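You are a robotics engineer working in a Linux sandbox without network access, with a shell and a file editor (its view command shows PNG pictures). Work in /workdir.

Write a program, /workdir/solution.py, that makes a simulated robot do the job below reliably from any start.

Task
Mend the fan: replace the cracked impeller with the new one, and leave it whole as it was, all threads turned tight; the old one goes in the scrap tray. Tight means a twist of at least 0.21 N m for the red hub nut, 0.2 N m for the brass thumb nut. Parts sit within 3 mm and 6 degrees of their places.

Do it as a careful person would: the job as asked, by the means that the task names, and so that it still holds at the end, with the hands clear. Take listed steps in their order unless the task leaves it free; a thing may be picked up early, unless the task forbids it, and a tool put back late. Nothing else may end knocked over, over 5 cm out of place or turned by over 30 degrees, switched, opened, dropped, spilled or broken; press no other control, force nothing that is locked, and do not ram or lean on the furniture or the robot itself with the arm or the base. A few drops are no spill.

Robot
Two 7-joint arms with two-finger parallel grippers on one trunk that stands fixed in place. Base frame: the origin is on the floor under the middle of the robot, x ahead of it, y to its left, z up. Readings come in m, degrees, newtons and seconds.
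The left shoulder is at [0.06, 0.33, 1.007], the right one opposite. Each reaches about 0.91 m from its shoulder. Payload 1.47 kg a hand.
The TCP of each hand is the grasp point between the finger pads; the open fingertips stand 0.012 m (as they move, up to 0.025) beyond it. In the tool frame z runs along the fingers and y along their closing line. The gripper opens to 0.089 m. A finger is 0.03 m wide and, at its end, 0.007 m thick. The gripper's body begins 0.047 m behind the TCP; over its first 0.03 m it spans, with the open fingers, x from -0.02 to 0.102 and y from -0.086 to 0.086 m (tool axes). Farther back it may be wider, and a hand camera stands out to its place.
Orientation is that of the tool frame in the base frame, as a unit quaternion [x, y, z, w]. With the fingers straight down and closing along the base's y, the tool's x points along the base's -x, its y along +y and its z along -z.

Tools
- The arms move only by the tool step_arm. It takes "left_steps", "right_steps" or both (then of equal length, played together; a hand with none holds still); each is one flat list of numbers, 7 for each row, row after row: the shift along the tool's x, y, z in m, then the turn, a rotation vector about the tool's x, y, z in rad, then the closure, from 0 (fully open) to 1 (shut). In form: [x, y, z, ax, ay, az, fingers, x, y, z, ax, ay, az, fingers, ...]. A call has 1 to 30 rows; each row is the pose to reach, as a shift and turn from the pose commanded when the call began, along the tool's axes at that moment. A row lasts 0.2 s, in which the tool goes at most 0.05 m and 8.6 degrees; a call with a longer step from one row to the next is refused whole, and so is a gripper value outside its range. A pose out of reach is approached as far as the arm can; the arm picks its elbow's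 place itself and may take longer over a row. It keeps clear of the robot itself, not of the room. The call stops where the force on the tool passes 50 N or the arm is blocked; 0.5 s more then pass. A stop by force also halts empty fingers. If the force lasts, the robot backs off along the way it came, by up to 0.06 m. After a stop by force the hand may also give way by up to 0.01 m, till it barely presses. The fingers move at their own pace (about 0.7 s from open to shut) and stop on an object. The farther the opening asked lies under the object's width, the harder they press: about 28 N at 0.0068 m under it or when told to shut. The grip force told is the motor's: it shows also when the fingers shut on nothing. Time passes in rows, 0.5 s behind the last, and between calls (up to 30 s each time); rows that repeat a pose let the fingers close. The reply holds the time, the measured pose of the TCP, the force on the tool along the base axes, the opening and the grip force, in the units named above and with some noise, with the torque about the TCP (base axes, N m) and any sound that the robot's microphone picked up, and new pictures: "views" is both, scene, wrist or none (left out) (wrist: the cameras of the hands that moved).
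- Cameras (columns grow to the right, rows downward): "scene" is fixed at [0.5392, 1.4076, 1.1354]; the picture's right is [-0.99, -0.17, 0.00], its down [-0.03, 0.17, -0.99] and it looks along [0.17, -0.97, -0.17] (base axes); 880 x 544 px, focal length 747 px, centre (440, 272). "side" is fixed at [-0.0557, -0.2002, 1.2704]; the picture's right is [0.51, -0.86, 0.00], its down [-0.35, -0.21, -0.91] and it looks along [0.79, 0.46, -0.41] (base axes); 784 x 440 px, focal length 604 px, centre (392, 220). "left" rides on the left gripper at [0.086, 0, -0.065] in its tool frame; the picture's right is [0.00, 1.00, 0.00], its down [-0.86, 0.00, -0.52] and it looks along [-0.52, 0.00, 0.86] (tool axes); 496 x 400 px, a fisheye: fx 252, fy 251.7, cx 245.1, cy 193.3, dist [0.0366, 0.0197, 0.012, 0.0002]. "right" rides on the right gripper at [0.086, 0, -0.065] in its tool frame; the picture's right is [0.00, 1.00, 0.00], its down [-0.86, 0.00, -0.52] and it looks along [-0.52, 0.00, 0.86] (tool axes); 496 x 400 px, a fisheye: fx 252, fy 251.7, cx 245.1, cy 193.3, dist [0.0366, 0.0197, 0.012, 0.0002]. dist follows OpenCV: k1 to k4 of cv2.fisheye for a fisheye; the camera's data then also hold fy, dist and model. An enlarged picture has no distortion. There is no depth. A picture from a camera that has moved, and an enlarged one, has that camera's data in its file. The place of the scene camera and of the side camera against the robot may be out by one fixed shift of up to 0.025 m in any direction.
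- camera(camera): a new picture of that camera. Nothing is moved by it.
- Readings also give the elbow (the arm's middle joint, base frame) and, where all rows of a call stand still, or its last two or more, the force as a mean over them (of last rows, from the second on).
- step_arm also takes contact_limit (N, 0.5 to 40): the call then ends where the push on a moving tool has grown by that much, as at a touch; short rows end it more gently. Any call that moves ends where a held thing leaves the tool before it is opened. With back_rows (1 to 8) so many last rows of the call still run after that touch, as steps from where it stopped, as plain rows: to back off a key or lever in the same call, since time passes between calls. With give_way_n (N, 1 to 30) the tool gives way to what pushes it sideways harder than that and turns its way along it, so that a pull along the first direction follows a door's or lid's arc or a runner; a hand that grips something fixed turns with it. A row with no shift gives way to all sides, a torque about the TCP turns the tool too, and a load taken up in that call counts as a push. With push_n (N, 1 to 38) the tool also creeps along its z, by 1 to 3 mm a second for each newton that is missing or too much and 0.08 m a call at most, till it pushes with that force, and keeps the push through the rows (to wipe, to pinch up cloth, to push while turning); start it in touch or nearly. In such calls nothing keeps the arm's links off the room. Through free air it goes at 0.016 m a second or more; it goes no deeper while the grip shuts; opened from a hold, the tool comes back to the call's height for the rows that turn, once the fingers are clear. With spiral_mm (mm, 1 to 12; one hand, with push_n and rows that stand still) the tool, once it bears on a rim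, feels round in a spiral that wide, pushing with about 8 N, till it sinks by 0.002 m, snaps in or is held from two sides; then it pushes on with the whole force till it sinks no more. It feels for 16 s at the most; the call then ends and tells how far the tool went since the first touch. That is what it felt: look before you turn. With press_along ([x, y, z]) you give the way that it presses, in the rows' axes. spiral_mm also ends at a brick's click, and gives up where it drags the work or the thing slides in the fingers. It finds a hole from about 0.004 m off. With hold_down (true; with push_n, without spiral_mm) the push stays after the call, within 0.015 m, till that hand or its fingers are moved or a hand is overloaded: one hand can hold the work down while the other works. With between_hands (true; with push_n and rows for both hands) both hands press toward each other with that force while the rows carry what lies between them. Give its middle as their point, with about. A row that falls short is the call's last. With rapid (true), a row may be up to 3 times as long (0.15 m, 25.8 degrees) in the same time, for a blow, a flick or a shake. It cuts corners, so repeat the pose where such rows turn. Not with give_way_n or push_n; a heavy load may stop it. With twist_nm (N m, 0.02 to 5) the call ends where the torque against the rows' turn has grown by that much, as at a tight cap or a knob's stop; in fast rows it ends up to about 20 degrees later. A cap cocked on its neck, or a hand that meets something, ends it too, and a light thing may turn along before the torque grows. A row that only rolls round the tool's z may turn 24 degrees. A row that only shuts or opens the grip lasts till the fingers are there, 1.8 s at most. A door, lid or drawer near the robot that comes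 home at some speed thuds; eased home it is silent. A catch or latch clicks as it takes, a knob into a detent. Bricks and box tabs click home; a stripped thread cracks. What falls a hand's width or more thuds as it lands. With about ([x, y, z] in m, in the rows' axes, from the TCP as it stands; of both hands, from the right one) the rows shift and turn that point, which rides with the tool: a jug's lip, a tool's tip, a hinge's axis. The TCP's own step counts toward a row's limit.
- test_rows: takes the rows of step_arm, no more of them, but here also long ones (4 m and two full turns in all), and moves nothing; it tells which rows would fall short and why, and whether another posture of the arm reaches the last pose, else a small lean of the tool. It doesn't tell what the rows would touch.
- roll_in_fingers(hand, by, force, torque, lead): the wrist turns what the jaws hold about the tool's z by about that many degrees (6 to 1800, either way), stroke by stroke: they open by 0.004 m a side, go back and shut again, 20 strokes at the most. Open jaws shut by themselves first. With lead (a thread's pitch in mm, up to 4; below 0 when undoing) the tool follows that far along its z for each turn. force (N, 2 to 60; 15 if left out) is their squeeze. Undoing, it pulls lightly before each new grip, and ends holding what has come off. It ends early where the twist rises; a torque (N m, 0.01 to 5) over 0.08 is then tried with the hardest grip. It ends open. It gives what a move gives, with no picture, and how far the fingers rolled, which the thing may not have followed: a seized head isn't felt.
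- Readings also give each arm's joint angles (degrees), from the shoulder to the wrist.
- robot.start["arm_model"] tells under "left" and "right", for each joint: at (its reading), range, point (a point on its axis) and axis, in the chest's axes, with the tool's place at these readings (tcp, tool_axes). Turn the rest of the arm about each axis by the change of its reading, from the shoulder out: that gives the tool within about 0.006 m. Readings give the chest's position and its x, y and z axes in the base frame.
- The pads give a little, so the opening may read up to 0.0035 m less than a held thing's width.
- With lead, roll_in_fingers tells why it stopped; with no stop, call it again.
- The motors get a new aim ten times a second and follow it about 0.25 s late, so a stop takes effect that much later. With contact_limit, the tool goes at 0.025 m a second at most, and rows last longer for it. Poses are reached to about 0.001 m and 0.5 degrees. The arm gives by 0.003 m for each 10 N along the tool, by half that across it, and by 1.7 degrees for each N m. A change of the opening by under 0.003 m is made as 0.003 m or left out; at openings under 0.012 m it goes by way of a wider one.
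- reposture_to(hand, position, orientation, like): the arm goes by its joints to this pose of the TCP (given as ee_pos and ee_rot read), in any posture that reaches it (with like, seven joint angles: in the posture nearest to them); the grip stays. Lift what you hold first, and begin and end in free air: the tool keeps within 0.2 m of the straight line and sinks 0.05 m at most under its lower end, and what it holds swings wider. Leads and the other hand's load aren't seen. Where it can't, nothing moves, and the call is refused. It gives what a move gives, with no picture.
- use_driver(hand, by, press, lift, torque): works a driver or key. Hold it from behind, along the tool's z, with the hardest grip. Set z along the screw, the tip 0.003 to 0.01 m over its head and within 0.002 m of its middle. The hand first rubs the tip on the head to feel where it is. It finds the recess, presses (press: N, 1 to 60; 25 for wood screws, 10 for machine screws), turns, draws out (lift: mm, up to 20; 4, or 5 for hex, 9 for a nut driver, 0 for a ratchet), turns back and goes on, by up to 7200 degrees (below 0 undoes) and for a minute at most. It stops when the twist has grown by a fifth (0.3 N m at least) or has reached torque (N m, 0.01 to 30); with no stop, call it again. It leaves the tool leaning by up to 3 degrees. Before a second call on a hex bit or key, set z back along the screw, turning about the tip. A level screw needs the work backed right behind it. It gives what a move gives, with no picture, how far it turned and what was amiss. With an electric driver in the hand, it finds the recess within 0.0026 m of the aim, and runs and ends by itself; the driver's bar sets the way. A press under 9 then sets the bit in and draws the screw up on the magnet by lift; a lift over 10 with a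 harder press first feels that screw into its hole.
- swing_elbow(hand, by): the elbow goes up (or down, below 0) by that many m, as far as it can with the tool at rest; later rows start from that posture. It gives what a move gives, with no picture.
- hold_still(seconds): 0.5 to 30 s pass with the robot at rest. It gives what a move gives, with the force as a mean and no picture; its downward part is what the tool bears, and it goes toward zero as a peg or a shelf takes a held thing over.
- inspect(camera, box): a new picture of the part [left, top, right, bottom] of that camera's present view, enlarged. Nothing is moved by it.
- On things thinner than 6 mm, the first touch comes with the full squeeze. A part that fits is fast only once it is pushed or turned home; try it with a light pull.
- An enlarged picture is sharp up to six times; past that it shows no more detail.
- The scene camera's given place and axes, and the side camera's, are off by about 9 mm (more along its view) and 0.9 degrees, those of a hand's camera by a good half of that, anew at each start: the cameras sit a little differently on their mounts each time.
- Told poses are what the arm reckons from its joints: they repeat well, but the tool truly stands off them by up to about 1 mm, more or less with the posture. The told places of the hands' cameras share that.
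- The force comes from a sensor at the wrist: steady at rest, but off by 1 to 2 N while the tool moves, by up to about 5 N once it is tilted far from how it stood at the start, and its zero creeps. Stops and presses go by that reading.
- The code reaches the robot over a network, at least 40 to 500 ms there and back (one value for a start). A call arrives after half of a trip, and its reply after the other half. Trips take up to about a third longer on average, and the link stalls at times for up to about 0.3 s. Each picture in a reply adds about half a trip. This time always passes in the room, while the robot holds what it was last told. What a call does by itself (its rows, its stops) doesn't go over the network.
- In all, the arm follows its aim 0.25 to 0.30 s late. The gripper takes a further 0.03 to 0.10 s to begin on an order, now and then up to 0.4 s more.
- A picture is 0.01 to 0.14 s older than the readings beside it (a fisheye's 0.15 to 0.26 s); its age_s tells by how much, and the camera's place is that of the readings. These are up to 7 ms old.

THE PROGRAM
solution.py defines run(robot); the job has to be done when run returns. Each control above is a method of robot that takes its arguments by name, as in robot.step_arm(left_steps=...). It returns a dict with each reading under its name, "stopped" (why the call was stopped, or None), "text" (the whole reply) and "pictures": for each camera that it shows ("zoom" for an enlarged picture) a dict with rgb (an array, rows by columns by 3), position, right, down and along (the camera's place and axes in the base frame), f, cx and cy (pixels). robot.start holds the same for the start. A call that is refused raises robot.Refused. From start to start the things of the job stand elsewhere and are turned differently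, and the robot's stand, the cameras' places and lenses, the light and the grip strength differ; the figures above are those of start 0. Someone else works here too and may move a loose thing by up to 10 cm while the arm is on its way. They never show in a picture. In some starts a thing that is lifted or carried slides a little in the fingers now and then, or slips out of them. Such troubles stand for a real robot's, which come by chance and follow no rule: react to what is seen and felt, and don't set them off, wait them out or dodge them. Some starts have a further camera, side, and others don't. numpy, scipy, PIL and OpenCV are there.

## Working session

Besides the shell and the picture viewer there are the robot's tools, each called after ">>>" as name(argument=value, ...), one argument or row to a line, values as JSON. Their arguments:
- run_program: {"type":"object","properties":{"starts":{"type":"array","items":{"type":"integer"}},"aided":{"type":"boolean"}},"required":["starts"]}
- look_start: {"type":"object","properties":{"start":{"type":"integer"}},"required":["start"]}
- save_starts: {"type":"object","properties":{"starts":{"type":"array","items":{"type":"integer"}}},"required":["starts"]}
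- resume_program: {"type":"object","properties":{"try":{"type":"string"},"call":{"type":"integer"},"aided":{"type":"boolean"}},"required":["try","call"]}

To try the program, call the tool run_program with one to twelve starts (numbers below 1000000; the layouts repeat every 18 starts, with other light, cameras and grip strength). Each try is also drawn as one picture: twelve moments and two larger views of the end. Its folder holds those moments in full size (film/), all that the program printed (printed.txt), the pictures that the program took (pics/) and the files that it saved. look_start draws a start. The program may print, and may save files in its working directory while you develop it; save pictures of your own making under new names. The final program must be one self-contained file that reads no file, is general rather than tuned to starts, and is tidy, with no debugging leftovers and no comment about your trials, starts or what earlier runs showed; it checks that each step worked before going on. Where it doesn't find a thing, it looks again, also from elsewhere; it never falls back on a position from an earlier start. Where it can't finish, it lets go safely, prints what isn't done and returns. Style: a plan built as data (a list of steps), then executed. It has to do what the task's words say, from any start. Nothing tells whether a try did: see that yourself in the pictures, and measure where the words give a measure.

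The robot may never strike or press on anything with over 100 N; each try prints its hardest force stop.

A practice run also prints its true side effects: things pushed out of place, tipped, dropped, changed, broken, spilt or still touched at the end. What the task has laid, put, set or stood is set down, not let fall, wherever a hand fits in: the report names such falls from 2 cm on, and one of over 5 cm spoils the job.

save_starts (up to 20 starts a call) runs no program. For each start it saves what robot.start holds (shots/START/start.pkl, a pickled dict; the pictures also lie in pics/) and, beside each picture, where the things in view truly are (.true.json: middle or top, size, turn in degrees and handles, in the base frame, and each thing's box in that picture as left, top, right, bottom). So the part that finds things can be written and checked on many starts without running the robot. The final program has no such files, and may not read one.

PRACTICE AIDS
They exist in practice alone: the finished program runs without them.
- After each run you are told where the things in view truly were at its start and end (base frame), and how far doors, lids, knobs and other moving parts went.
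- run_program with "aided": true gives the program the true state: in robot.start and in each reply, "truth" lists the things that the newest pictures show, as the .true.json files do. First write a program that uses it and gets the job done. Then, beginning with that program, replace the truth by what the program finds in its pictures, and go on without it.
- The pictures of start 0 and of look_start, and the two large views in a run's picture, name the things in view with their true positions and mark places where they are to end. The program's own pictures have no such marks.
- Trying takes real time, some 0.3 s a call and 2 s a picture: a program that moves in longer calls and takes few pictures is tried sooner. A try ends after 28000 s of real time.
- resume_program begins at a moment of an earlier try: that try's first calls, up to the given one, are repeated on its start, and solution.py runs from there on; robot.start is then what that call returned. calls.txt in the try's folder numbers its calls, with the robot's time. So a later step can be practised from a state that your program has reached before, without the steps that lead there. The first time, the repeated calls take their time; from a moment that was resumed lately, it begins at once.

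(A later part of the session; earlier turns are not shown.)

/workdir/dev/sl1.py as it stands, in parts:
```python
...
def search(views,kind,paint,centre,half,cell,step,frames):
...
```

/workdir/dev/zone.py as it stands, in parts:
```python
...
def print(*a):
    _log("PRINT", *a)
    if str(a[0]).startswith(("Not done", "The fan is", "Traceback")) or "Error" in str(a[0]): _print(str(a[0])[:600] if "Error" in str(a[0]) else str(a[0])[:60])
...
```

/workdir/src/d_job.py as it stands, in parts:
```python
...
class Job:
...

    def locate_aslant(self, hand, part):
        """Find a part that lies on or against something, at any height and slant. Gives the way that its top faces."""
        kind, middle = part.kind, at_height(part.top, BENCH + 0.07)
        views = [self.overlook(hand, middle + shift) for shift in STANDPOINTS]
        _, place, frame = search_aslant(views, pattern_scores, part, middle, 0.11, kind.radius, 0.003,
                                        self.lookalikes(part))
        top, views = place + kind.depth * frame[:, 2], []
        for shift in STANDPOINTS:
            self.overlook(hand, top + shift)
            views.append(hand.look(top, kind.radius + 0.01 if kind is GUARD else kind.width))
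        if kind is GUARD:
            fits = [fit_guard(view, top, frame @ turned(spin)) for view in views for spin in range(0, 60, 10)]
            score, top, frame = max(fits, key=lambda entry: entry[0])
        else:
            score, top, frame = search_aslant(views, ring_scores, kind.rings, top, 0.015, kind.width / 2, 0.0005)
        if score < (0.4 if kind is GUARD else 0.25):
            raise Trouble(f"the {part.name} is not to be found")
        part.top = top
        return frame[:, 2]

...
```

```bash
cd /workdir && cp dev/solution_v1.py solution.py && for d in runs/036_start*; do echo "== $d"; grep -n "was stopped" $d/log.txt | grep TROUBLE | cut -c1-200; done; cat > dev/st.py <<'E'
import sys,glob,re,numpy as np
for d in sorted(glob.glob(f'/workdir/runs/{sys.argv[1]}_start*')):
    print('==',d.split('/')[-1],end='');last=None
    for l in open(d+'/log.txt'):
        w=l.split()
        if 'STAGED' in l:
            m=re.search(r'STAGED (.*) from \[(.*?)\] fan (\[.*?\]) (.*)',l);p=np.array(m[2].split(),float);fan=eval(m[3]);T=eval(m[4])
            if 'thumb' in m[1] and fan: T=[t for t in T if abs(np.hypot(*(np.array(t[0])-fan))-0.084)>0.002 or t[1][0]<0.85]
            t=min(T,key=lambda t:np.hypot(*(p[:2]-t[0]))) if T else None
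            print('\n %s %s'%(w[0],m[1][:6]),('r%s z%.3f t%s'%('%.3f'%np.hypot(*(np.array(t[0])-fan)) if fan else '?',t[1][1]-.74,t[2]) if t else 'unseen'),end='');last=None
        elif len(w)>2 and w[2]=='way_in': print(' way(%s)'%','.join(w[-5::2]),end='')
        elif 'RESULT' in l: print(' =>',w[3],end='')
        elif 'TROUBLE' in l and 'slipped' not in l:
            s=re.sub(r'(first|second|third) thumb |the ','',' '.join(w[3:]))[:30]
            if s!=last: print(' |%s %s'%(w[0],s),end='')
            last=s
    print()
E
python3 dev/st.py 036 | cut -c1-260
```

```text
== runs/036_start0
989: 808 1632.2 TROUBLE the left arm was stopped: stopped in row 5 (left hand): the force on the tool passed its limit at 164 N (the readings are from after the stop); the commanded pose is now the me
1026: 850 1731.9 TROUBLE the left arm was stopped: stopped in row 5 (left hand): the force on the tool passed its limit at 112 N (the readings are from after the stop); the commanded pose is now the m
1067: 896 1838.6 TROUBLE the left arm was stopped: stopped in row 4 (left hand): the force on the tool passed its limit at 80 N (the readings are from after the stop); the commanded pose is now the me
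== runs/036_start2
1089: 906 1649.1 TROUBLE the left arm was stopped: stopped in row 5 (left hand): the force on the tool passed its limit at 61 N (the readings are from after the stop); the commanded pose is now the me
== runs/036_start5
563: 474  861.6 TROUBLE the left arm was stopped: stopped in row 4 (left hand): the force on the tool passed its limit at 106 N (the readings are from after the stop); the commanded pose is now the me
637: 531 1007.1 TROUBLE the left arm was stopped: stopped in row 5 (left hand): the force on the tool passed its limit at 50 N (the readings are from after the stop); the commanded pose is now the mea
== runs/036_start9
== 036_start0
 78 first  r0.064 z0.135 t0 |143 nut is not to be found way(55,0,0) => ok
 194 first  r0.056 z0.135 t0 |256 nut is not to be found way(-20,10,10) => ok
 325 second r0.158 z0.015 t0 way(-50,10,10) => ok
 389 second unseen => ok
 435 third  unseen way(80,55,55) => ok
 497 third  unseen => ok
 523 guard unseen |541 guard is not to be found way(-90,40,9) => ok
 593 guard unseen way(0,10,10) |628 fingers did not shut on guard way(-15,10,10) way(15,10,10) => lost
 732 hub nu unseen way(60,55,55) => ok
 792 hub nu unseen |808 left arm was stopped: stopped  way(25,55,55) |833 fingers met something at hub n |850 left arm was stopped: stopped  way(40,70,41) |878 hub nut does not come free |896 left arm was stopped: stopped  |917 hub nut lies out of reach => los
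 934 cracke unseen way(0,10,10) => ok
 996 cracke unseen way(0,10,10) |1042 there is no room for cracked i => ok
 1074 cracke unseen way(-55,5,5) => ok
== 036_start2
 96 first  r0.220 z0.015 t0 => ok
 124 first  r0.163 z0.015 t180 way(0,10,10) => ok
 206 second unseen |257 nut is not to be found way(0,20,20) => ok
 308 second unseen |359 nut is not to be found way(20,15,15) => ok
 428 third  unseen |476 nut is not to be found way(-25,45,30) => ok
 529 third  unseen way(-5,35,35) => ok
 591 guard unseen |607 guard is not to be found way(-35,60,7) => ok
 659 guard unseen |673 guard is not to be found way(-20,50,14) |698 guard does not come free |714 guard is not to be found way(-5,45,10) => ok |754 guard is no longer where it wa => ok
 793 hub nu unseen way(-30,45,45) |831 there is no room for hub nut => ok
 863 hub nu unseen => ok
 891 hub nu unseen |906 left arm was stopped: stopped  way(-50,55,55) |936 there is no room for hub nut => ok
 969 cracke unseen way(0,10,10) => ok
 1035 cracke unseen |1075 cracked impeller is not to be  way(-30,70,10) => ok
 1129 cracke unseen way(0,15,15) => ok
== 036_start5
 81 first  r0.059 z0.135 t0 |145 nut is not to be found way(5,10,10) => ok
 196 first  r0.107 z0.022 t17 way(-110,60,55) |253 left arm does not reach [0.638 way(-95,70,56) => ok
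 335 second r0.138 z0.015 t0 way(90,50,50) => ok
 397 second r0.213 z0.028 t90 => ok
 457 third  r0.109 z0.036 t90 |474 left arm was stopped: stopped  way(50,45,56) |526 there is no room for nut |531 left arm was stopped: stopped  |539 there is no room for nut => lost
 555 guard r0.195 z0.020 t180 way(0,10,10) |590 fingers did not shut on guard way(-15,10,10) way(15,10,10) => lost
 694 hub nu r0.180 z0.031 t90 => ok
 733 hub nu r0.291 z0.015 t0 => ok
 761 hub nu r0.092 z0.021 t0 way(-95,10,10) => ok |805 there is no room for cracked i => ok => ok => ok
== 036_start9
 80 first  r0.152 z0.015 t0 way(-45,0,0) => ok
 144 first  r0.047 z0.135 t0 |207 nut is not to be found way(5,15,15) => ok
 276 second r0.102 z0.021 t0 way(60,50,50) => ok
 340 second r0.225 z-0.725 t0 |371 nut is not to be found => lost
 508 third  r0.113 z0.021 t0 way(75,50,50) => ok
 568 third  r0.220 z0.015 t0 => ok
 595 guard r0.150 z0.110 t32 |615 guard is not to be found way(-80,40,8) => ok
 669 guard r0.170 z0.020 t180 way(0,10,10) |704 fingers did not shut on guard way(-15,10,10) way(15,10,10) => lost
 808 hub nu r0.069 z0.021 t180 way(35,70,40) |850 left arm does not reach [0.481 way(50,70,55) => ok
 916 hub nu r0.057 z0.081 t27 way(130,10,27) |949 fingers met something at hub n |1002 hub nut is not to be found way(60,40,21) |1026 fingers met something at hub n |1078 hub nut is not to be found way(-110,50,52) |1102 fingers met something at hub n => lost |
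```

```bash
cd /workdir && show(){ awk -v a=$2 -v b=$3 '$1>=a && $1<=b' runs/$1/log.txt | cut -c1-190; echo; }; show 036_start0 800 808; show 036_start5 466 474; show 036_start2 900 906; show 036_start5 522 531
```

```text
 801 1620.8     l 5 [0.5996 0.2973 0.9402] yaw -3.3 lean 0.1 J 58.0 16.0 w 0.0399 F [0.6, 0.4, -0.4] Tz 0.01   
 802 1620.8        search_rings 0.26 [0.5948 0.3124 0.763 ]
 802 1620.8 examine hub nut False guess [0.5988 0.2969 0.755 ] -> [0.6568 0.2349 0.755 ] spin -88.0 | cracked impeller [0.667, 0.301] top 0.828 yaw -47.0 tilt 0
 803 1622.8     l 4 [0.5121 0.3024 0.9402] yaw -3.3 lean 0.0 J 67.0 -3.4 w 0.0399 F [0.4, 0.4, -0.6] Tz 0.01   
 805 1625.5     l 8 [0.4812 0.4892 1.1206] yaw 20.7 lean 0.0 J 49.6 -4.5 w 0.0 F [0.5, 0.6, -0.6] Tz 0.01   
 806 1627.6 reposture left [-23.3, -4.8, 2.4, 97.1, 0.0, 87.6, -0.1] None
 807 1630.2     l 9 [0.6294 0.2972 0.9398] yaw 5.7 lean 0.2 J 13.4 12.5 w 0.0 F [0.7, 0.8, -0.7] Tz 0.01   
 808 1632.2     l 5 [0.6349 0.299  0.8366] yaw 5.7 lean 1.3 J 11.8 13.6 w 0.0 F [-1.0, -0.7, 3.8] Tz -0.03  stopped in row 5 (left hand): the force on the tool passed its limit at 164 ['stop
 808 1632.2 TROUBLE the left arm was stopped: stopped in row 5 (left hand): the force on the tool passed its limit at 164 N (the readings are from after the stop); the commanded pose is now 

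 466  852.1     l 5 [0.4052 0.15   1.0596] yaw -27.4 lean 25.2 J 24.9 -19.6 w 0.0367 F [0.0, 0.4, 0.6] Tz -0.02   
 468  853.9     l 5 [0.4797 0.0977 0.9401] yaw -29.0 lean 0.1 J 43.3 3.0 w 0.0367 F [-0.2, 0.4, 0.4] Tz 0.01   
 469  853.9        search_rings 0.40 [0.4805 0.0951 0.759 ]
 470  853.9        search_rings 0.30 [0.4793 0.0949 0.755 ]
 470  853.9 examine third thumb nut False guess [0.4785 0.0981 0.755 ] -> [0.4865 0.1081 0.755 ] spin 0.0 | brass thumb nut [0.477, 0.099] top 0.776 yaw -66.0 tilt 90
 471  855.9     l 4 [0.4031 0.1406 0.9397] yaw -29.0 lean 0.1 J 40.9 -11.3 w 0.0367 F [0.0, 0.3, 0.4] Tz 0.01   
 473  860.3     l 18 [0.5046 0.1085 0.9398] yaw 203.8 lean 0.2 J 36.3 -125.6 w 0.0 F [-0.2, 0.4, -0.1] Tz 0.01   
 474  861.6     l 5 [0.506  0.1064 0.8886] yaw 203.8 lean 0.1 J 35.2 -122.6 w 0.0 F [-2.0, -0.3, 4.3] Tz 0.04  stopped in row 4 (left hand): the force on the tool passed its limit at 106 ['s
 474  861.6 TROUBLE the left arm was stopped: stopped in row 4 (left hand): the force on the tool passed its limit at 106 N (the readings are from after the stop); the commanded pose is now 

 900 1641.1     l 5 [0.5783 0.1471 0.9408] yaw -19.5 lean 0.0 J 31.8 7.4 w 0.04 F [0.0, 0.4, 0.0] Tz -0.01   
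 901 1641.1        search_rings 0.47 [0.5739 0.1483 0.759 ]
 902 1641.1        search_rings 0.45 [0.5751 0.148  0.759 ]
 902 1641.1        fit_rings 0.49 [0.5757 0.1472 0.7613]
 902 1641.1        search_rings 0.22 [0.5757 0.1475 0.7613]
 902 1641.1 examine hub nut False guess [0.578  0.1473 0.755 ] -> [0.564  0.0993 0.755 ] spin 48.2 | cracked impeller [0.596, 0.075] top 0.828 yaw -140.0 tilt 0
 903 1643.0     l 4 [0.4965 0.1761 0.9396] yaw -19.5 lean 0.0 J 32.6 0.1 w 0.04 F [-0.1, 0.8, -0.3] Tz -0.01   
 905 1647.5     l 18 [0.5805 0.1243 0.9399] yaw 105.0 lean 0.2 J 23.4 132.4 w 0.0 F [-0.3, 0.8, 0.3] Tz 0.0   
 906 1649.1     l 5 [0.588  0.1263 0.8357] yaw 104.4 lean -0.8 J 21.7 134.2 w 0.0 F [-0.6, 2.0, 3.7] Tz -0.03  stopped in row 5 (left hand): the force on the tool passed its limit at 61  ['s
 906 1649.1 TROUBLE the left arm was stopped: stopped in row 5 (left hand): the force on the tool passed its limit at 61 N (the readings are from after the stop); the commanded pose is now t

 522  988.1     l 2 [ 0.4605 -0.2797  0.9406] yaw -60.1 lean 70.4 J 143.0 39.4 w 0.0222 F [0.0, 0.4, -0.2] Tz -0.02   ['stops so far: 1, the hardest at 106 N']
 523  988.1        search_rings 0.32 [ 0.462  -0.2938  0.9334]
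 523  988.1        fit_rings 0.49 [ 0.4623 -0.2952  0.93  ]
 523  988.1 check_load True [-0.0051  0.0062  0.0171] lean 70.4 spin -20.4 [ 0.4623 -0.2952  0.93  ] | brass thumb nut [0.474, -0.299] top 0.934 yaw -112.0 tilt 65
 524  990.0     l 5 [ 0.4588 -0.2648  0.8055] yaw -60.1 lean 70.5 J 146.7 34.7 w 0.0222 F [0.2, 0.6, 0.0] Tz -0.05   ['stops so far: 1, the hardest at 106 N']
 525  992.3     l 13 [ 0.4591 -0.2657  0.789 ] yaw -60.1 lean 70.7 J 146.9 34.6 w 0.0222 F [0.4, 0.6, -0.3] Tz -0.07 {'contact_limit': 3} stopped in row 9 (left hand): the arm was blocked (h
 525  992.3 lower 0.0235
 526  993.9     l 5 [ 0.4594 -0.2656  0.9405] yaw -60.1 lean 70.7 J 142.1 38.6 w 0.0222 F [0.1, 0.4, -0.2] Tz -0.02   ['the left wrist leant on something, up to 5 N', 'stops so far: 2, the h
 526  993.9 TROUBLE there is no room for the third thumb nut
 526  993.9 failed there is no room for the third thumb nut
 527  994.8     r 1 [ 0.48   -0.4896  1.1201] yaw -20.9 lean 0.1 J -13.3 0.9 w 0.0889 F [-0.2, -0.1, -0.3] Tz 0.0   ['stops so far: 2, the hardest at 106 N']
 528  999.8     l 21 [0.48   0.4917 1.1176] yaw 20.9 lean -0.0 J -4.3 0.0 w 0.0222 F [0.4, 0.7, -0.3] Tz 0.0   ['stops so far: 2, the hardest at 106 N']
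 529 1005.0     l 21 [ 0.4586 -0.281   0.9385] yaw -60.2 lean 70.1 J 142.8 39.7 w 0.0222 F [-0.1, 0.6, -0.1] Tz -0.02   ['stops so far: 2, the hardest at 106 N']
 530 1005.0        search_rings 0.32 [ 0.4601 -0.2953  0.9309]
 530 1005.0        fit_rings 0.42 [ 0.4604 -0.2965  0.9279]
 530 1005.0        search_rings 0.24 [ 0.4608 -0.2995  0.9188]
 530 1005.0        fit_rings 0.42 [ 0.4605 -0.2977  0.9234]
 530 1005.0        search_rings 0.32 [ 0.4603 -0.2959  0.929 ]
 530 1005.0        fit_rings 0.41 [ 0.4603 -0.296   0.9292]
 530 1005.0        search_rings 0.26 [ 0.4632 -0.3046  0.9171]
 530 1005.0        fit_rings 0.46 [ 0.4633 -0.3049  0.9165]
 530 1005.0 check_load True [-0.0129  0.0078  0.0291] lean 88.7 spin -21.5 [ 0.4633 -0.3049  0.9165] | brass thumb nut [0.472, -0.3] top 0.932 yaw -112.0 tilt 66
 531 1007.1     l 5 [ 0.4574 -0.2578  0.8396] yaw -60.0 lean 85.6 J 145.4 31.8 w 0.0222 F [-1.5, 1.9, -3.8] Tz 0.04  stopped in row 5 (left hand): the force on the tool passed its limit at 5
 531 1007.1 TROUBLE the left arm was stopped: stopped in row 5 (left hand): the force on the tool passed its limit at 50 N (the readings are from after the stop); the commanded pose is now t
 531 1007.1 failed the left arm was stopped: stopped in row 5 (left hand): the force on the tool passed its limit at 50 N (the readings are from after the stop); the commanded pose is now th
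```

```bash
cd /workdir && grep -h "locate_aslant" runs/036*/log.txt | cut -c13-175 | sed 's/locate_aslant//; s/thumb nut//; s/axis.*\] |/|/' ; grep -h "search_aslant" runs/036*/log.txt | awk '{printf "%s ",$4}'
```

```text
 first  [0.7233 0.3304 0.8735] tilt 0 | brass thumb nut [0.723, 0.331] top 0.875 yaw 23.0 tilt 0
 first  [0.7141 0.2709 0.8732] tilt 0 | brass thumb nut [0.714, 0.271] top 0.875 yaw -33.0 tilt 0
 second  [0.5092 0.2884 0.7548] tilt 0 | brass thumb nut [0.509, 0.289] top 0.755 yaw 23.0 tilt 0
 third  [0.6749 0.1904 0.7593] tilt 0 | brass thumb nut [0.686, 0.11] top 0.755 yaw -78.0 tilt 0
 guard [0.6251 0.449  0.7944] tilt 31 | cracked impeller [0.667, 0.301] top 0.828 yaw -47.0 tilt 0
 guard [0.6084 0.4581 0.7748] tilt 1 | cracked impeller [0.667, 0.301] top 0.828 yaw -47.0 tilt 0
 guard [0.6085 0.4579 0.775 ] tilt 1 | cracked impeller [0.667, 0.301] top 0.828 yaw -47.0 tilt 0
 guard [0.6086 0.4583 0.7749] tilt 1 | cracked impeller [0.667, 0.301] top 0.828 yaw -47.0 tilt 0
 hub nut [0.6526 0.2042 0.7595] tilt 0 | brass  [0.686, 0.11] top 0.755 yaw -78.0 tilt 0
 hub nut [0.5968 0.2944 0.7625] tilt 0 | cracked impeller [0.667, 0.301] top 0.828 yaw -47.0 tilt 0
 hub nut [0.5969 0.2946 0.7607] tilt 30 | cracked impeller [0.667, 0.301] top 0.828 yaw -47.0 tilt 0
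 hub nut [0.5996 0.3063 0.7611] tilt 0 | cracked impeller [0.667, 0.301] top 0.828 yaw -47.0 tilt 0
 cracked impeller [0.6196 0.146  0.7725] tilt 0 | brass  [0.686, 0.11] top 0.755 yaw -78.0 tilt 0
 cracked impeller [0.7623 0.1954 0.771 ] tilt 0 | brass  [0.686, 0.11] top 0.755 yaw -78.0 tilt 0
 cracked impeller [0.6302 0.1544 0.771 ] tilt 0 | brass  [0.686, 0.11] top 0.755 yaw -78.0 tilt 0
 first  [ 0.5926 -0.0889  0.7538] tilt 0 | brass thumb nut [0.593, -0.088] top 0.755 yaw -114.0 tilt 180
 second  [0.5504 0.0984 0.875 ] tilt 0 | brass thumb nut [0.513, 0.061] top 0.875 yaw -140.0 tilt 0
 second  [0.548  0.0874 0.8741] tilt 0 | brass thumb nut [0.513, 0.061] top 0.875 yaw -140.0 tilt 0
 third  [0.4995 0.1318 0.7579] tilt 15 | cracked impeller [0.596, 0.075] top 0.828 yaw -140.0 tilt 0
 third  [0.4938 0.1645 0.7533] tilt 0 | cracked impeller [0.596, 0.075] top 0.828 yaw -140.0 tilt 0
 guard [0.5709 0.1931 0.8101] tilt 53 | brass  [0.625, 0.154] top 0.875 yaw -140.0 tilt 0
 guard [0.593  0.1583 0.8596] tilt 37 | brass  [0.625, 0.154] top 0.875 yaw -140.0 tilt 0
 guard [0.5928 0.1574 0.8629] tilt 36 | brass  [0.625, 0.154] top 0.875 yaw -140.0 tilt 0
 hub nut [0.563  0.1663 0.7608] tilt 0 | cracked impeller [0.596, 0.075] top 0.828 yaw -140.0 tilt 0
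 hub nut [0.5754 0.1476 0.7613] tilt 0 | cracked impeller [0.596, 0.075] top 0.828 yaw -140.0 tilt 0
 cracked impeller [0.5136 0.1915 0.771 ] tilt 0 | cracked impeller [0.596, 0.075] top 0.828 yaw -140.0 tilt 0
 cracked impeller [0.5685 0.1084 0.8326] tilt 60 | cracked impeller [0.596, 0.075] top 0.828 yaw -140.0 tilt 0
 cracked impeller [0.5286 0.1987 0.771 ] tilt 0 | brass  [0.625, 0.154] top 0.875 yaw -140.0 tilt 0
 first  [0.5744 0.1944 0.8737] tilt 0 | brass thumb nut [0.574, 0.195] top 0.875 yaw -9.0 tilt 0
 first  [0.6097 0.2541 0.7571] tilt 15 | brass thumb nut [0.607, 0.255] top 0.762 yaw -52.0 tilt 17
 first  [0.6099 0.2545 0.7569] tilt 15 | brass thumb nut [0.607, 0.255] top 0.762 yaw -52.0 tilt 17
 second  [0.5095 0.0611 0.7538] tilt 0 | brass thumb nut [0.509, 0.063] top 0.755 yaw -90.0 tilt 0
 third  [0.4747 0.0928 0.7715] tilt 15 | brass thumb nut [0.476, 0.099] top 0.776 yaw -66.0 tilt 90
 guard [0.4202 0.3774 0.7762] tilt 0 | fan guard [0.429, 0.376] top 0.76 yaw 79.0 tilt 180
 guard [0.4205 0.3774 0.7759] tilt 0 | fan guard [0.429, 0.376] top 0.76 yaw 79.0 tilt 180
 guard [0.4205 0.3771 0.776 ] tilt 0 | fan guard [0.429, 0.376] top 0.76 yaw 79.0 tilt 180
 hub nut [0.5401 0.2896 0.7605] tilt 0 | red hub nut [0.539, 0.29] top 0.761 yaw 34.0 tilt 0
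 first  [0.6023 0.0592 0.7538] tilt 0 | brass thumb nut [0.603, 0.059] top 0.755 yaw -66.0 tilt 0
 first  [0.6044 0.1968 0.8743] tilt 0 | brass thumb nut [0.605, 0.197] top 0.875 yaw 0.0 tilt 0
 second  [0.4583 0.1848 0.7594] tilt 0 | brass thumb nut [0.459, 0.184] top 0.761 yaw 21.0 tilt 0
 third  [0.5669 0.091  0.7593] tilt 0 | brass thumb nut [0.567, 0.091] top 0.761 yaw -22.0 tilt 0
 guard [0.5769 0.354  0.7954] tilt 32 | fan guard [0.586, 0.353] top 0.85 yaw -57.0 tilt 32
 guard [0.5511 0.3832 0.7753] tilt 0 | fan guard [0.554, 0.375] top 0.76 yaw 21.0 tilt 180
 guard [0.5506 0.3833 0.7757] tilt 0 | fan guard [0.554, 0.375] top 0.76 yaw 21.0 tilt 180
 guard [0.5504 0.3831 0.7752] tilt 0 | fan guard [0.554, 0.375] top 0.76 yaw 21.0 tilt 180
 hub nut [0.4928 0.1824 0.7615] tilt 30 | red hub nut [0.494, 0.182] top 0.761 yaw 112.0 tilt 180
 hub nut [0.4936 0.1821 0.7608] tilt 15 | red hub nut [0.494, 0.182] top 0.761 yaw 112.0 tilt 180
 hub nut [0.5184 0.1629 0.8122] tilt 30 | red hub nut [0.522, 0.162] top 0.821 yaw -43.0 tilt 27
 hub nut [0.5181 0.163  0.8119] tilt 30 | red hub nut [0.522, 0.162] top 0.821 yaw -43.0 tilt 27
 hub nut [0.5183 0.1627 0.8115] tilt 30 | red hub nut [0.522, 0.162] top 0.821 yaw -43.0 tilt 27
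0.92 0.78 0.89 0.72 0.89 0.93 0.87 0.87 0.31 0.61 0.53 0.57 0.91 0.90 0.56 0.48 0.75 0.51 0.59 0.26 0.50 0.87 0.51 0.85 0.52 0.87 0.87 0.95 0.89 0.50 0.92 0.57 0.74 0.93 0.90 0.93 0.18 0.19 0.21 0.89 0.93 0.79 0.67 0.53 0.91 0.33 0.61 0.53 0.92 0.89 0.75 0.75 0.58 0.75 0.58 0.89 0.94 0.84 0.34 0.56 0.53 0.58 0.82 0.81 0.89 0.94 0.87 0.73 0.87 0.85 0.24 0.22 0.23 0.22 0.22 0.19 0.89 0.87 0.27 0.52 0.54 0.47 0.72 0.43 0.72 0.43 0.83 0.85 0.85 0.86 0.85 0.84 
```

```bash
cd /workdir && show(){ awk -v a=$2 -v b=$3 '$1>=a && $1<=b' runs/$1/log.txt | grep -v "_rings\|     r [0-9]" | sed 's/ Tz [-0-9.]*//; s/ J [-0-9.]* [-0-9.]*//; s/\[.stops so far.*//' | cut -c1-150; echo; }; show 036_start9 943 949; show 036_start9 1021 1026;  show 036_start9 1097 1102; show 036_start0 1034 1042; show 036_start2 936 946 ; show 036_start2 693 698; show 036_start0 872 878
```

```text
 944 1783.2     l 5 [0.5162 0.1926 1.0593] yaw -17.0 lean 24.7 w 0.04 F [0.5, 0.0, 0.2]   
 946 1783.2        search_aslant 0.85 [0.5184 0.1629 0.8122] [-0.4755  0.1545  0.866 ]
 946 1783.2 locate_aslant hub nut [0.5184 0.1629 0.8122] tilt 30 axis [-0.4755  0.1545  0.866 ] | red hub nut [0.522, 0.162] top 0.821 yaw -43.0 tilt 
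 946 1783.2 way_in [0.5206 0.1696 0.8291] turn 130 lean 10 slant 27
 947 1806.4     l 19 [0.5243 0.1595 1.0202] yaw 110.3 lean 10.1 w 0.0367 F [0.4, 0.0, 0.4]   
 948 1812.4     l 27 [0.5241 0.1594 0.8884] yaw 110.2 lean 10.1 w 0.0367 F [0.8, 0.0, 0.8] {'contact_limit': 6}  
 949 1816.5     l 22 [0.5216 0.1672 0.8444] yaw 110.2 lean 10.2 w 0.0367 F [0.3, 0.1, 1.3] {'contact_limit': 4} stopped in row 18 (left hand): the for
 949 1816.5 TROUBLE the fingers met something at the hub nut

1022 1912.1        search_aslant 0.86 [0.5181 0.163  0.8119] [-0.4755  0.1545  0.866 ]
1022 1912.1 locate_aslant hub nut [0.5181 0.163  0.8119] tilt 30 axis [-0.4755  0.1545  0.866 ] | red hub nut [0.522, 0.162] top 0.821 yaw -43.0 tilt 
1022 1912.1 way_in [0.5173 0.1562 0.8278] turn 60 lean 40 slant 21
1023 1932.6     l 9 [0.4877 0.1303 1.0208] yaw 40.1 lean 40.0 w 0.0367 F [0.5, 0.0, 0.6]   
1024 1938.6     l 27 [0.4875 0.1315 0.8878] yaw 40.1 lean 39.9 w 0.0367 F [0.6, -0.2, 0.7] {'contact_limit': 6}  
1025 1940.0     l 4 [0.4881 0.1312 0.8739] yaw 40.1 lean 39.7 w 0.0367 F [0.9, -0.1, 0.5] {'contact_limit': 6}  
1026 1943.6     l 22 [0.5062 0.1462 0.8462] yaw 40.1 lean 39.9 w 0.0367 F [0.4, 0.0, 1.0] {'contact_limit': 4} stopped in row 15 (left hand): the forc
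1026 1943.6 TROUBLE the fingers met something at the hub nut

1098 2035.3        search_aslant 0.84 [0.5183 0.1627 0.8115] [-0.4755  0.1545  0.866 ]
1098 2035.3 locate_aslant hub nut [0.5183 0.1627 0.8115] tilt 30 axis [-0.4755  0.1545  0.866 ] | red hub nut [0.522, 0.162] top 0.821 yaw -43.0 tilt 
1098 2035.3 way_in [0.5294 0.168  0.8292] turn -110 lean 50 slant 52
1099 2057.7     l 17 [0.5592 0.2026 1.0194] yaw 229.9 lean 50.1 w 0.0367 F [0.4, 0.2, 0.4]   
1100 2063.7     l 27 [0.559  0.2024 0.8878] yaw 229.9 lean 50.1 w 0.0367 F [0.4, 0.2, 0.5] {'contact_limit': 6}  
1101 2065.6     l 6 [0.5592 0.2035 0.8679] yaw 229.9 lean 50.0 w 0.0367 F [0.2, 0.0, 0.4] {'contact_limit': 6}  
1102 2067.6     l 22 [0.5534 0.1965 0.8591] yaw 229.9 lean 49.7 w 0.0367 F [0.6, 0.5, 0.2] {'contact_limit': 4} stopped in row 7 (left hand): the forc
1102 2067.6 TROUBLE the fingers met something at the hub nut

1034 2164.8     l 6 [0.7626 0.196  0.7883] yaw -10.8 lean 10.2 w 0.0332 F [0.3, 0.1, -0.9] {'contact_limit': 4}  
1035 2169.8     l 21 [0.7494 0.1977 0.8653] yaw -10.7 lean 10.4 w 0.0328 F [2.6, -0.7, -1.3] {'contact_limit': 6}  
1036 2171.2     l 3 [0.7488 0.1978 0.9393] yaw -10.7 lean 10.0 w 0.0328 F [0.4, 0.2, -0.9]   
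1037 2172.3     l 2 [0.749  0.1979 0.9392] yaw -10.7 lean 10.0 w 0.0328 F [0.4, 0.1, -1.1]   
1038 2175.7     l 12 [ 0.5753 -0.176   0.9393] yaw -39.9 lean 10.4 w 0.0328 F [0.3, 0.3, -1.1]   
1039 2175.7 check_load True [-0.0061 -0.0001  0.0133] lean 17.7 spin 33.8 [ 0.5726 -0.1735  0.9252] | new impeller [0.599, 0.026] top 0.768 yaw -100.0
1040 2177.8     l 4 [ 0.5764 -0.1756  0.8226] yaw -40.0 lean 17.6 w 0.0328 F [0.5, 0.3, -1.1]   
1041 2180.5     l 13 [ 0.5768 -0.1765  0.8014] yaw -40.1 lean 17.5 w 0.0328 F [0.4, 0.3, -1.1] {'contact_limit': 3} stopped in row 10 (left hand): the
1041 2180.5 lower 0.0189
1042 2182.2     l 5 [ 0.5767 -0.1748  0.9409] yaw -39.9 lean 17.5 w 0.0328 F [0.4, 0.3, -1.0]   
1042 2182.2 TROUBLE there is no room for the cracked impeller
1042 2182.2 failed there is no room for the cracked impeller

 936 1735.0     l 2 [0.5479 0.221  0.9398] yaw -69.3 lean 55.1 w 0.0272 F [-0.7, -0.1, -0.2]   
 936 1735.0 TROUBLE there is no room for the hub nut
 936 1735.0 failed there is no room for the hub nut
 938 1738.7     l 11 [0.5053 0.3449 0.9403] yaw -0.2 lean 54.9 w 0.0272 F [-0.4, 0.2, -0.1]   
 939 1738.7 check_load True [-0.0065 -0.0001  0.0189] lean 54.6 spin 117.6 [0.517  0.3449 0.9242] | brass thumb nut [0.625, 0.154] top 0.875 yaw -140.
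 940 1741.8     l 5 [0.4929 0.3455 0.8115] yaw 0.2 lean 54.7 w 0.0272 F [-0.2, 0.4, 0.0]   
 941 1745.0     l 13 [0.4943 0.3441 0.7765] yaw 0.1 lean 54.6 w 0.0272 F [-0.3, 0.3, 0.1] {'contact_limit': 3}  
 942 1746.8     l 9 [0.4939 0.3448 0.7717] yaw 0.1 lean 54.3 w 0.0272 F [-0.3, 0.5, 0.6] {'contact_limit': 3} stopped in row 6 (left hand): the force 
 942 1746.8 lower 0.0005
 943 1747.9     l 1 [0.4939 0.3448 0.7716] yaw 0.1 lean 54.3 w 0.0384 F [-0.2, 0.3, 0.3]   
 944 1749.8     l 6 [0.4921 0.3445 0.9399] yaw 0.1 lean 54.3 w 0.0384 F [-0.5, 0.2, 0.1]   
 945 1750.8     l 1 [0.4921 0.3445 0.9399] yaw 0.1 lean 54.3 w 0.0483 F [-0.4, 0.2, -0.2]   

 693 1244.9        fit_guard 0.64 [0.593  0.1583 0.8595]
 693 1244.9        fit_guard 0.72 [0.5931 0.1583 0.8596]
 693 1244.9        fit_guard 0.66 [0.593  0.1584 0.8596]
 693 1244.9        fit_guard 0.68 [0.593  0.1583 0.8596]
 693 1244.9        fit_guard 0.91 [0.593  0.1583 0.8596]
 693 1244.9        fit_guard 0.91 [0.593  0.1583 0.8596]
 693 1244.9        fit_guard 0.68 [0.5927 0.1579 0.8598]
 693 1244.9        fit_guard 0.68 [0.5928 0.158  0.8598]
 693 1244.9        fit_guard 0.69 [0.5927 0.1579 0.86  ]
 693 1244.9        fit_guard 0.69 [0.5926 0.1579 0.86  ]
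 693 1244.9        fit_guard 0.84 [0.5929 0.1579 0.8598]
 693 1244.9        fit_guard 0.84 [0.5929 0.1579 0.8598]
 693 1244.9        fit_guard 0.84 [0.5932 0.1584 0.8592]
 693 1244.9        fit_guard 0.65 [0.5932 0.1584 0.8592]
 693 1244.9        fit_guard 0.62 [0.5933 0.1585 0.8588]
 693 1244.9        fit_guard 0.60 [0.5933 0.1584 0.859 ]
 693 1244.9        fit_guard 0.84 [0.5932 0.1584 0.8592]
 693 1244.9        fit_guard 0.84 [0.5932 0.1584 0.8592]
 693 1244.9        fit_guard 0.60 [0.5928 0.1585 0.8596]
 693 1244.9        fit_guard 0.57 [0.5928 0.1585 0.8595]
 693 1244.9        fit_guard 0.69 [0.5928 0.1585 0.8597]
 693 1244.9        fit_guard 0.57 [0.5928 0.1585 0.8595]
 693 1244.9        fit_guard 0.88 [0.5928 0.1585 0.8597]
 693 1244.9        fit_guard 0.88 [0.5928 0.1585 0.8597]
 693 1244.9 locate_aslant guard [0.593  0.1583 0.8596] tilt 37 axis [-0.4508  0.3882  0.8038] | brass thumb nut [0.625, 0.154] top 0.875 yaw -140.0 ti
 693 1244.9 way_in [0.5866 0.1628 0.8717] turn -20 lean 50 slant 14
 694 1247.7     l 6 [0.5505 0.1912 1.0204] yaw -38.0 lean 50.0 w 0.0467 F [0.1, 0.3, -0.3]   
 695 1253.1     l 24 [0.5506 0.1911 0.9101] yaw -37.9 lean 49.9 w 0.0467 F [-0.1, 0.5, 0.1] {'contact_limit': 6}  
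 696 1257.9     l 21 [0.586  0.1624 0.8714] yaw -37.9 lean 49.8 w 0.0467 F [-0.3, 0.5, -0.1] {'contact_limit': 4}  
 697 1259.5     l 1 [0.586  0.1625 0.8716] yaw -37.9 lean 49.8 w 0.0378 F [-0.4, 0.5, -0.1]   
 698 1261.2     l 5 [0.5862 0.1627 0.8749] yaw -37.9 lean 49.9 w 0.0378 F [-0.4, 0.3, -0.2] {'contact_limit': 4} stopped in row 5 (left hand): the for
 698 1261.2 TROUBLE the guard does not come free

 872 1792.3     l 9 [0.5414 0.2523 1.0193] yaw 36.3 lean 70.0 w 0.0367 F [0.9, 0.5, -1.5]   
 873 1798.5     l 27 [0.5423 0.2517 0.8867] yaw 36.3 lean 70.1 w 0.0367 F [0.8, 0.3, -1.5] {'contact_limit': 6}  
 874 1803.2     l 20 [0.5419 0.2526 0.7945] yaw 36.3 lean 70.0 w 0.0367 F [0.8, 0.3, -1.3] {'contact_limit': 6}  
 875 1808.4     l 22 [0.5876 0.2857 0.7738] yaw 36.4 lean 69.7 w 0.0367 F [0.6, 0.2, -1.5] {'contact_limit': 4}  
 876 1809.8     l 1 [0.5876 0.2857 0.7738] yaw 36.2 lean 69.7 w 0.0275 F [0.8, 0.3, -1.6]   
 877 1811.5     l 5 [0.5855 0.2841 0.7768] yaw 36.3 lean 69.9 w 0.0275 F [0.6, 0.4, -1.8] {'contact_limit': 4}  
 878 1813.1     l 21 [0.5809 0.2801 0.781 ] yaw 36.3 lean 69.7 w 0.0275 F [-1.1, -0.4, -4.7] {'contact_limit': 6} stopped in row 4 (left hand): the fo
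 878 1813.1 TROUBLE the hub nut does not come free
```

```bash
cd /workdir && ls . dev src && cat src/a_head.py && cat dev/ed.py dev/build.sh
```

```text
.:
dev
pics
runs
shots
solution.py
src
start0

dev:
_res.py
base.py
build.sh
cal1.py
cal5.npy
dbg.py
drops.py
e1.py
e2.py
e3.py
e4.py
e5.py
e6.py
e7.py
ed.py
edit1.py
edit2.py
edit3.py
edit4.py
edit5.py
edit6.py
ev1.py
ev2.py
g1.py
g2.py
lg.sh
lib.py
m_left_0.png
m_left_1.png
m_right_0.png
m_right_1.png
m_scene_0.png
m_scene_1.png
m_side_0.png
m_side_1.png
mkres.py
mont.py
montage.py
old_vision.py
pic.py
rad.py
s1.py
show.py
sl1.py
smoke.py
solution_v1.py
spots.py
spots2.py
src_v1
st.py
stage.py
sv.py
sv2.py
top.py
top0.png
top1.png
v1.png
v2.png
view.png
vis.py
wi.py
x1.py
x2.py
x3.py
x4.py
x5.py
x6.py
zone.py
zone1.py
zone2.py
zone3.py
zs.py

src:
a_head.py
b_vision.py
c_hand.py
d_job.py
"""Mend the fan: swap the cracked impeller for the new one and screw everything tight again.

The left hand does the work, guided by its own camera. The right hand takes the cracked impeller over where the
scrap tray is too far for the left one. Lengths are in metres, angles in degrees and places in the base frame.
"""
from contextlib import suppress
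from dataclasses import dataclass
from itertools import product
from typing import Callable, Optional

import cv2
import numpy as np
from scipy.ndimage import distance_transform_edt, gaussian_filter1d, label, maximum_filter
from scipy.optimize import least_squares
from scipy.spatial.transform import Rotation

UP = np.array([0.0, 0.0, 1.0])
BENCH = 0.74
TRAVEL = BENCH + 0.2            # at this height of the TCP, whatever is held clears the fan

BASE_RADIUS = 0.134             # the fan's base plate, to its corners
FRAME_RADIUS = 0.1              # its posts and all that is on them
POST_CIRCLE = 0.084
SHROUD_RADIUS, SHROUD_EDGES = 0.074, (0.05, 0.08)
STUD = ((0.002,), BENCH + 0.132)        # marks: the radii of their edges, and their height
SHOULDER = ((0.006,), BENCH + 0.116)
SHAFT = ((0.003,), BENCH + 0.102)
WIRE_RINGS = (0.033, 0.047, 0.061, 0.073)
EYELET_RINGS = (0.009,)
EYELET_DEPTH = 0.016            # under the top of the guard's knob
TRAY_SIDE, TRAY_RIM, TRAY_FLOOR = 0.17, BENCH + 0.03, BENCH + 0.004

FULL_OPENING = 0.089
FINGERTIP = 0.0245              # beyond the TCP, when the fingers are nearly shut
GRIP_HEIGHT = 0.012             # of the TCP over the top of a part: the fingertips reach about as far under it
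TURNING_HEIGHT = 0.0135         # over the top of a seated nut: the fingertips stay clear of what it sits on
FINGER_HALF = 0.015             # along the tool's x
TOOL_LENGTH = 0.247             # from the middle of the wrist to the TCP
GRIPPER = np.array([            # boxes in the tool's axes: their least and greatest x, greatest y and greatest z
    [-FINGER_HALF, FINGER_HALF, 0.028, FINGERTIP], [-0.02, 0.02, 0.07, -0.02],
    [-0.02, 0.102, 0.05, -0.047], [-0.045, 0.045, 0.045, -0.077]])
CAMERA_PLACE = np.array([0.086, 0.0, -0.065])
CAMERA_AXES = np.array([[0.0, -0.8562, -0.5167], [1.0, 0.0, 0.0], [0.0, -0.5167, 0.8562]])
CAMERA_DOUBT = 0.024            # how far a camera may be from its told place
WRIST_RANGE = 141               # the last joint is used this far to either side
ROLL_STEP = 23.5
CLEARING = 0.06                 # a part is lifted and lowered straight for this far
UPRIGHT_REACH = 0.68            # from the shoulder, for turning a nut
LEAN_AT_FAN = 30                # with more lean, the gripper's body would come near the posts
REST_POSTURE = [-21, 0, 0, 100, 0, 90, 0]


class Trouble(Exception):
    """A step did not work out; it may be tried again."""


def wrap(angle, period=360):
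    return (angle + period / 2) % period - period / 2


def heading(angle):
    """Level unit vectors at angles from the base's x."""
    return np.stack([np.cos(np.radians(angle)), np.sin(np.radians(angle)), np.zeros_like(angle, float)], -1)


def bearing(vector):
    return np.degrees(np.arctan2(vector[1], vector[0]))


def apart(a, b):
    """The distance between places as seen from above."""
    return np.linalg.norm((a - b)[..., :2], axis=-1)


def at_height(point, z):
    return np.array([point[0], point[1], z])


def orientation(yaw, lean=0.0):
    """The tool's axes: its camera side toward the yaw, its fingers down and leaning that way."""
    return Rotation.from_euler("ZXY", [yaw, 180, lean], degrees=True).as_matrix()


def turned(angle, axis=UP):
    return Rotation.from_rotvec(np.radians(angle) * axis).as_matrix()


# ---------------------------------------------------------------------------------------------------- the parts

def hue_of(wanted, saturation):
    """A paint: a function that tells from 0 to 1 how much colours are like it."""
    def paint(colours):
        hue, purity, value = np.moveaxis(cv2.cvtColor(np.clip(colours / 255, 0, 1), cv2.COLOR_RGB2HSV), -1, 0)
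        return (np.exp(-(wrap(hue - wanted) / 18) ** 4) * np.clip((purity - saturation) / 0.15, 0, 1)
                * np.clip(value / 0.06 - 1, 0, 1))
    return paint


BRASS, RED, TAN = hue_of(42, 0.45), hue_of(3, 0.3), hue_of(38, 0.18)


def white(colours):
    return np.sqrt(np.clip(colours.min(-1) / 255, 0, 1))


def dark_wire(colours):
    return cv2.morphologyEx(np.log(np.maximum(colours.max(-1), 10)), cv2.MORPH_BLACKHAT, np.ones((5, 5)))


def disc(r, angle):
    """Patterns tell, round a part's middle, where to compare its paint and with what."""
    return r < 0.028, r < 0.013


def blades(r, angle):
    return (r > 0.028) & (r < 0.058), np.exp(5j * angle)


def wires(r, angle):
    return (r > 0.026) & (r < 0.08), sum(np.exp(-((r - radius) / 0.002) ** 2) for radius in WIRE_RINGS)


@dataclass(frozen=True)
class Kind:
    """What is known about a sort of part."""
    rings: tuple                # radii of the edges on its top face
    width: float                # between the fingers
    height: float
    radius: float               # over all
    seat: float                 # height of its top when it is in place on the fan
    pin: tuple                  # the tip of what it goes on
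    pattern: Callable
    depth: float                # of the pattern under the top
    symmetry: float = 1.0       # the turn after which it looks the same
    pitch: float = 0.0
    thread: float = 0.0         # how far it rises before it is free
    tight: float = 0.0          # N m


THUMB_NUT = Kind((0.012, 0.00415), 0.025, 0.015, 0.0125, BENCH + 0.135, STUD, disc, 0.004,
                 pitch=0.001, thread=0.006, tight=0.2)
HUB_NUT = Kind((0.01345, 0.00518), 0.028, 0.015, 0.014, BENCH + 0.103, SHAFT, disc, 0.004,
               pitch=0.00125, thread=0.007, tight=0.21)
IMPELLER = Kind((0.01655, 0.0058), 0.034, 0.028, 0.063, BENCH + 0.088, SHAFT, blades, 0.02, symmetry=72)
GUARD = Kind((0.018,), 0.038, 0.02, 0.093, BENCH + 0.136, STUD, wires, 0.018, symmetry=120)
COLLAR = Kind((0.012,), 0.024, 0.0, 0.012, BENCH + 0.06, SHAFT, disc, 0.0)


@dataclass(eq=False)
class Part:
    """One part, and what was last learnt about it."""
    name: str
    kind: Kind
    paint: Callable
    mounted: bool = True
    post: Optional[int] = None          # the post that it belongs on; None for the middle of the fan
    top: Optional[np.ndarray] = None    # the middle of its top face
    spin: float = 0.0                   # its turn about the vertical
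    spot: Optional[np.ndarray] = None   # where it is to wait on the bench
    lost_by: Optional["Hand"] = None    # it has slipped out of that hand and has not been found since
    blocked: tuple = ()                 # yaws at which the fingers met something beside it


def sub(f,a,b):
    f='/workdir/src/'+{'a':'a_head.py','b':'b_vision.py','c':'c_hand.py','d':'d_job.py'}[f]
    s=open(f).read(); assert s.count(a)==1,(f,a,s.count(a)); open(f,'w').write(s.replace(a,b))
#!/bin/bash
cd /workdir; python3 - "$@" <<'PY'
import glob,sys
s='\n\n\n'.join(open(f).read().strip('\n') for f in sorted(glob.glob('src/*.py')))+'\n'
for f in sys.argv[1:]: s+=open('dev/'+f).read()
open('solution.py','w').write(s);compile(s,'s','exec');print(len(s.split('\n')),'lines')
PY
```

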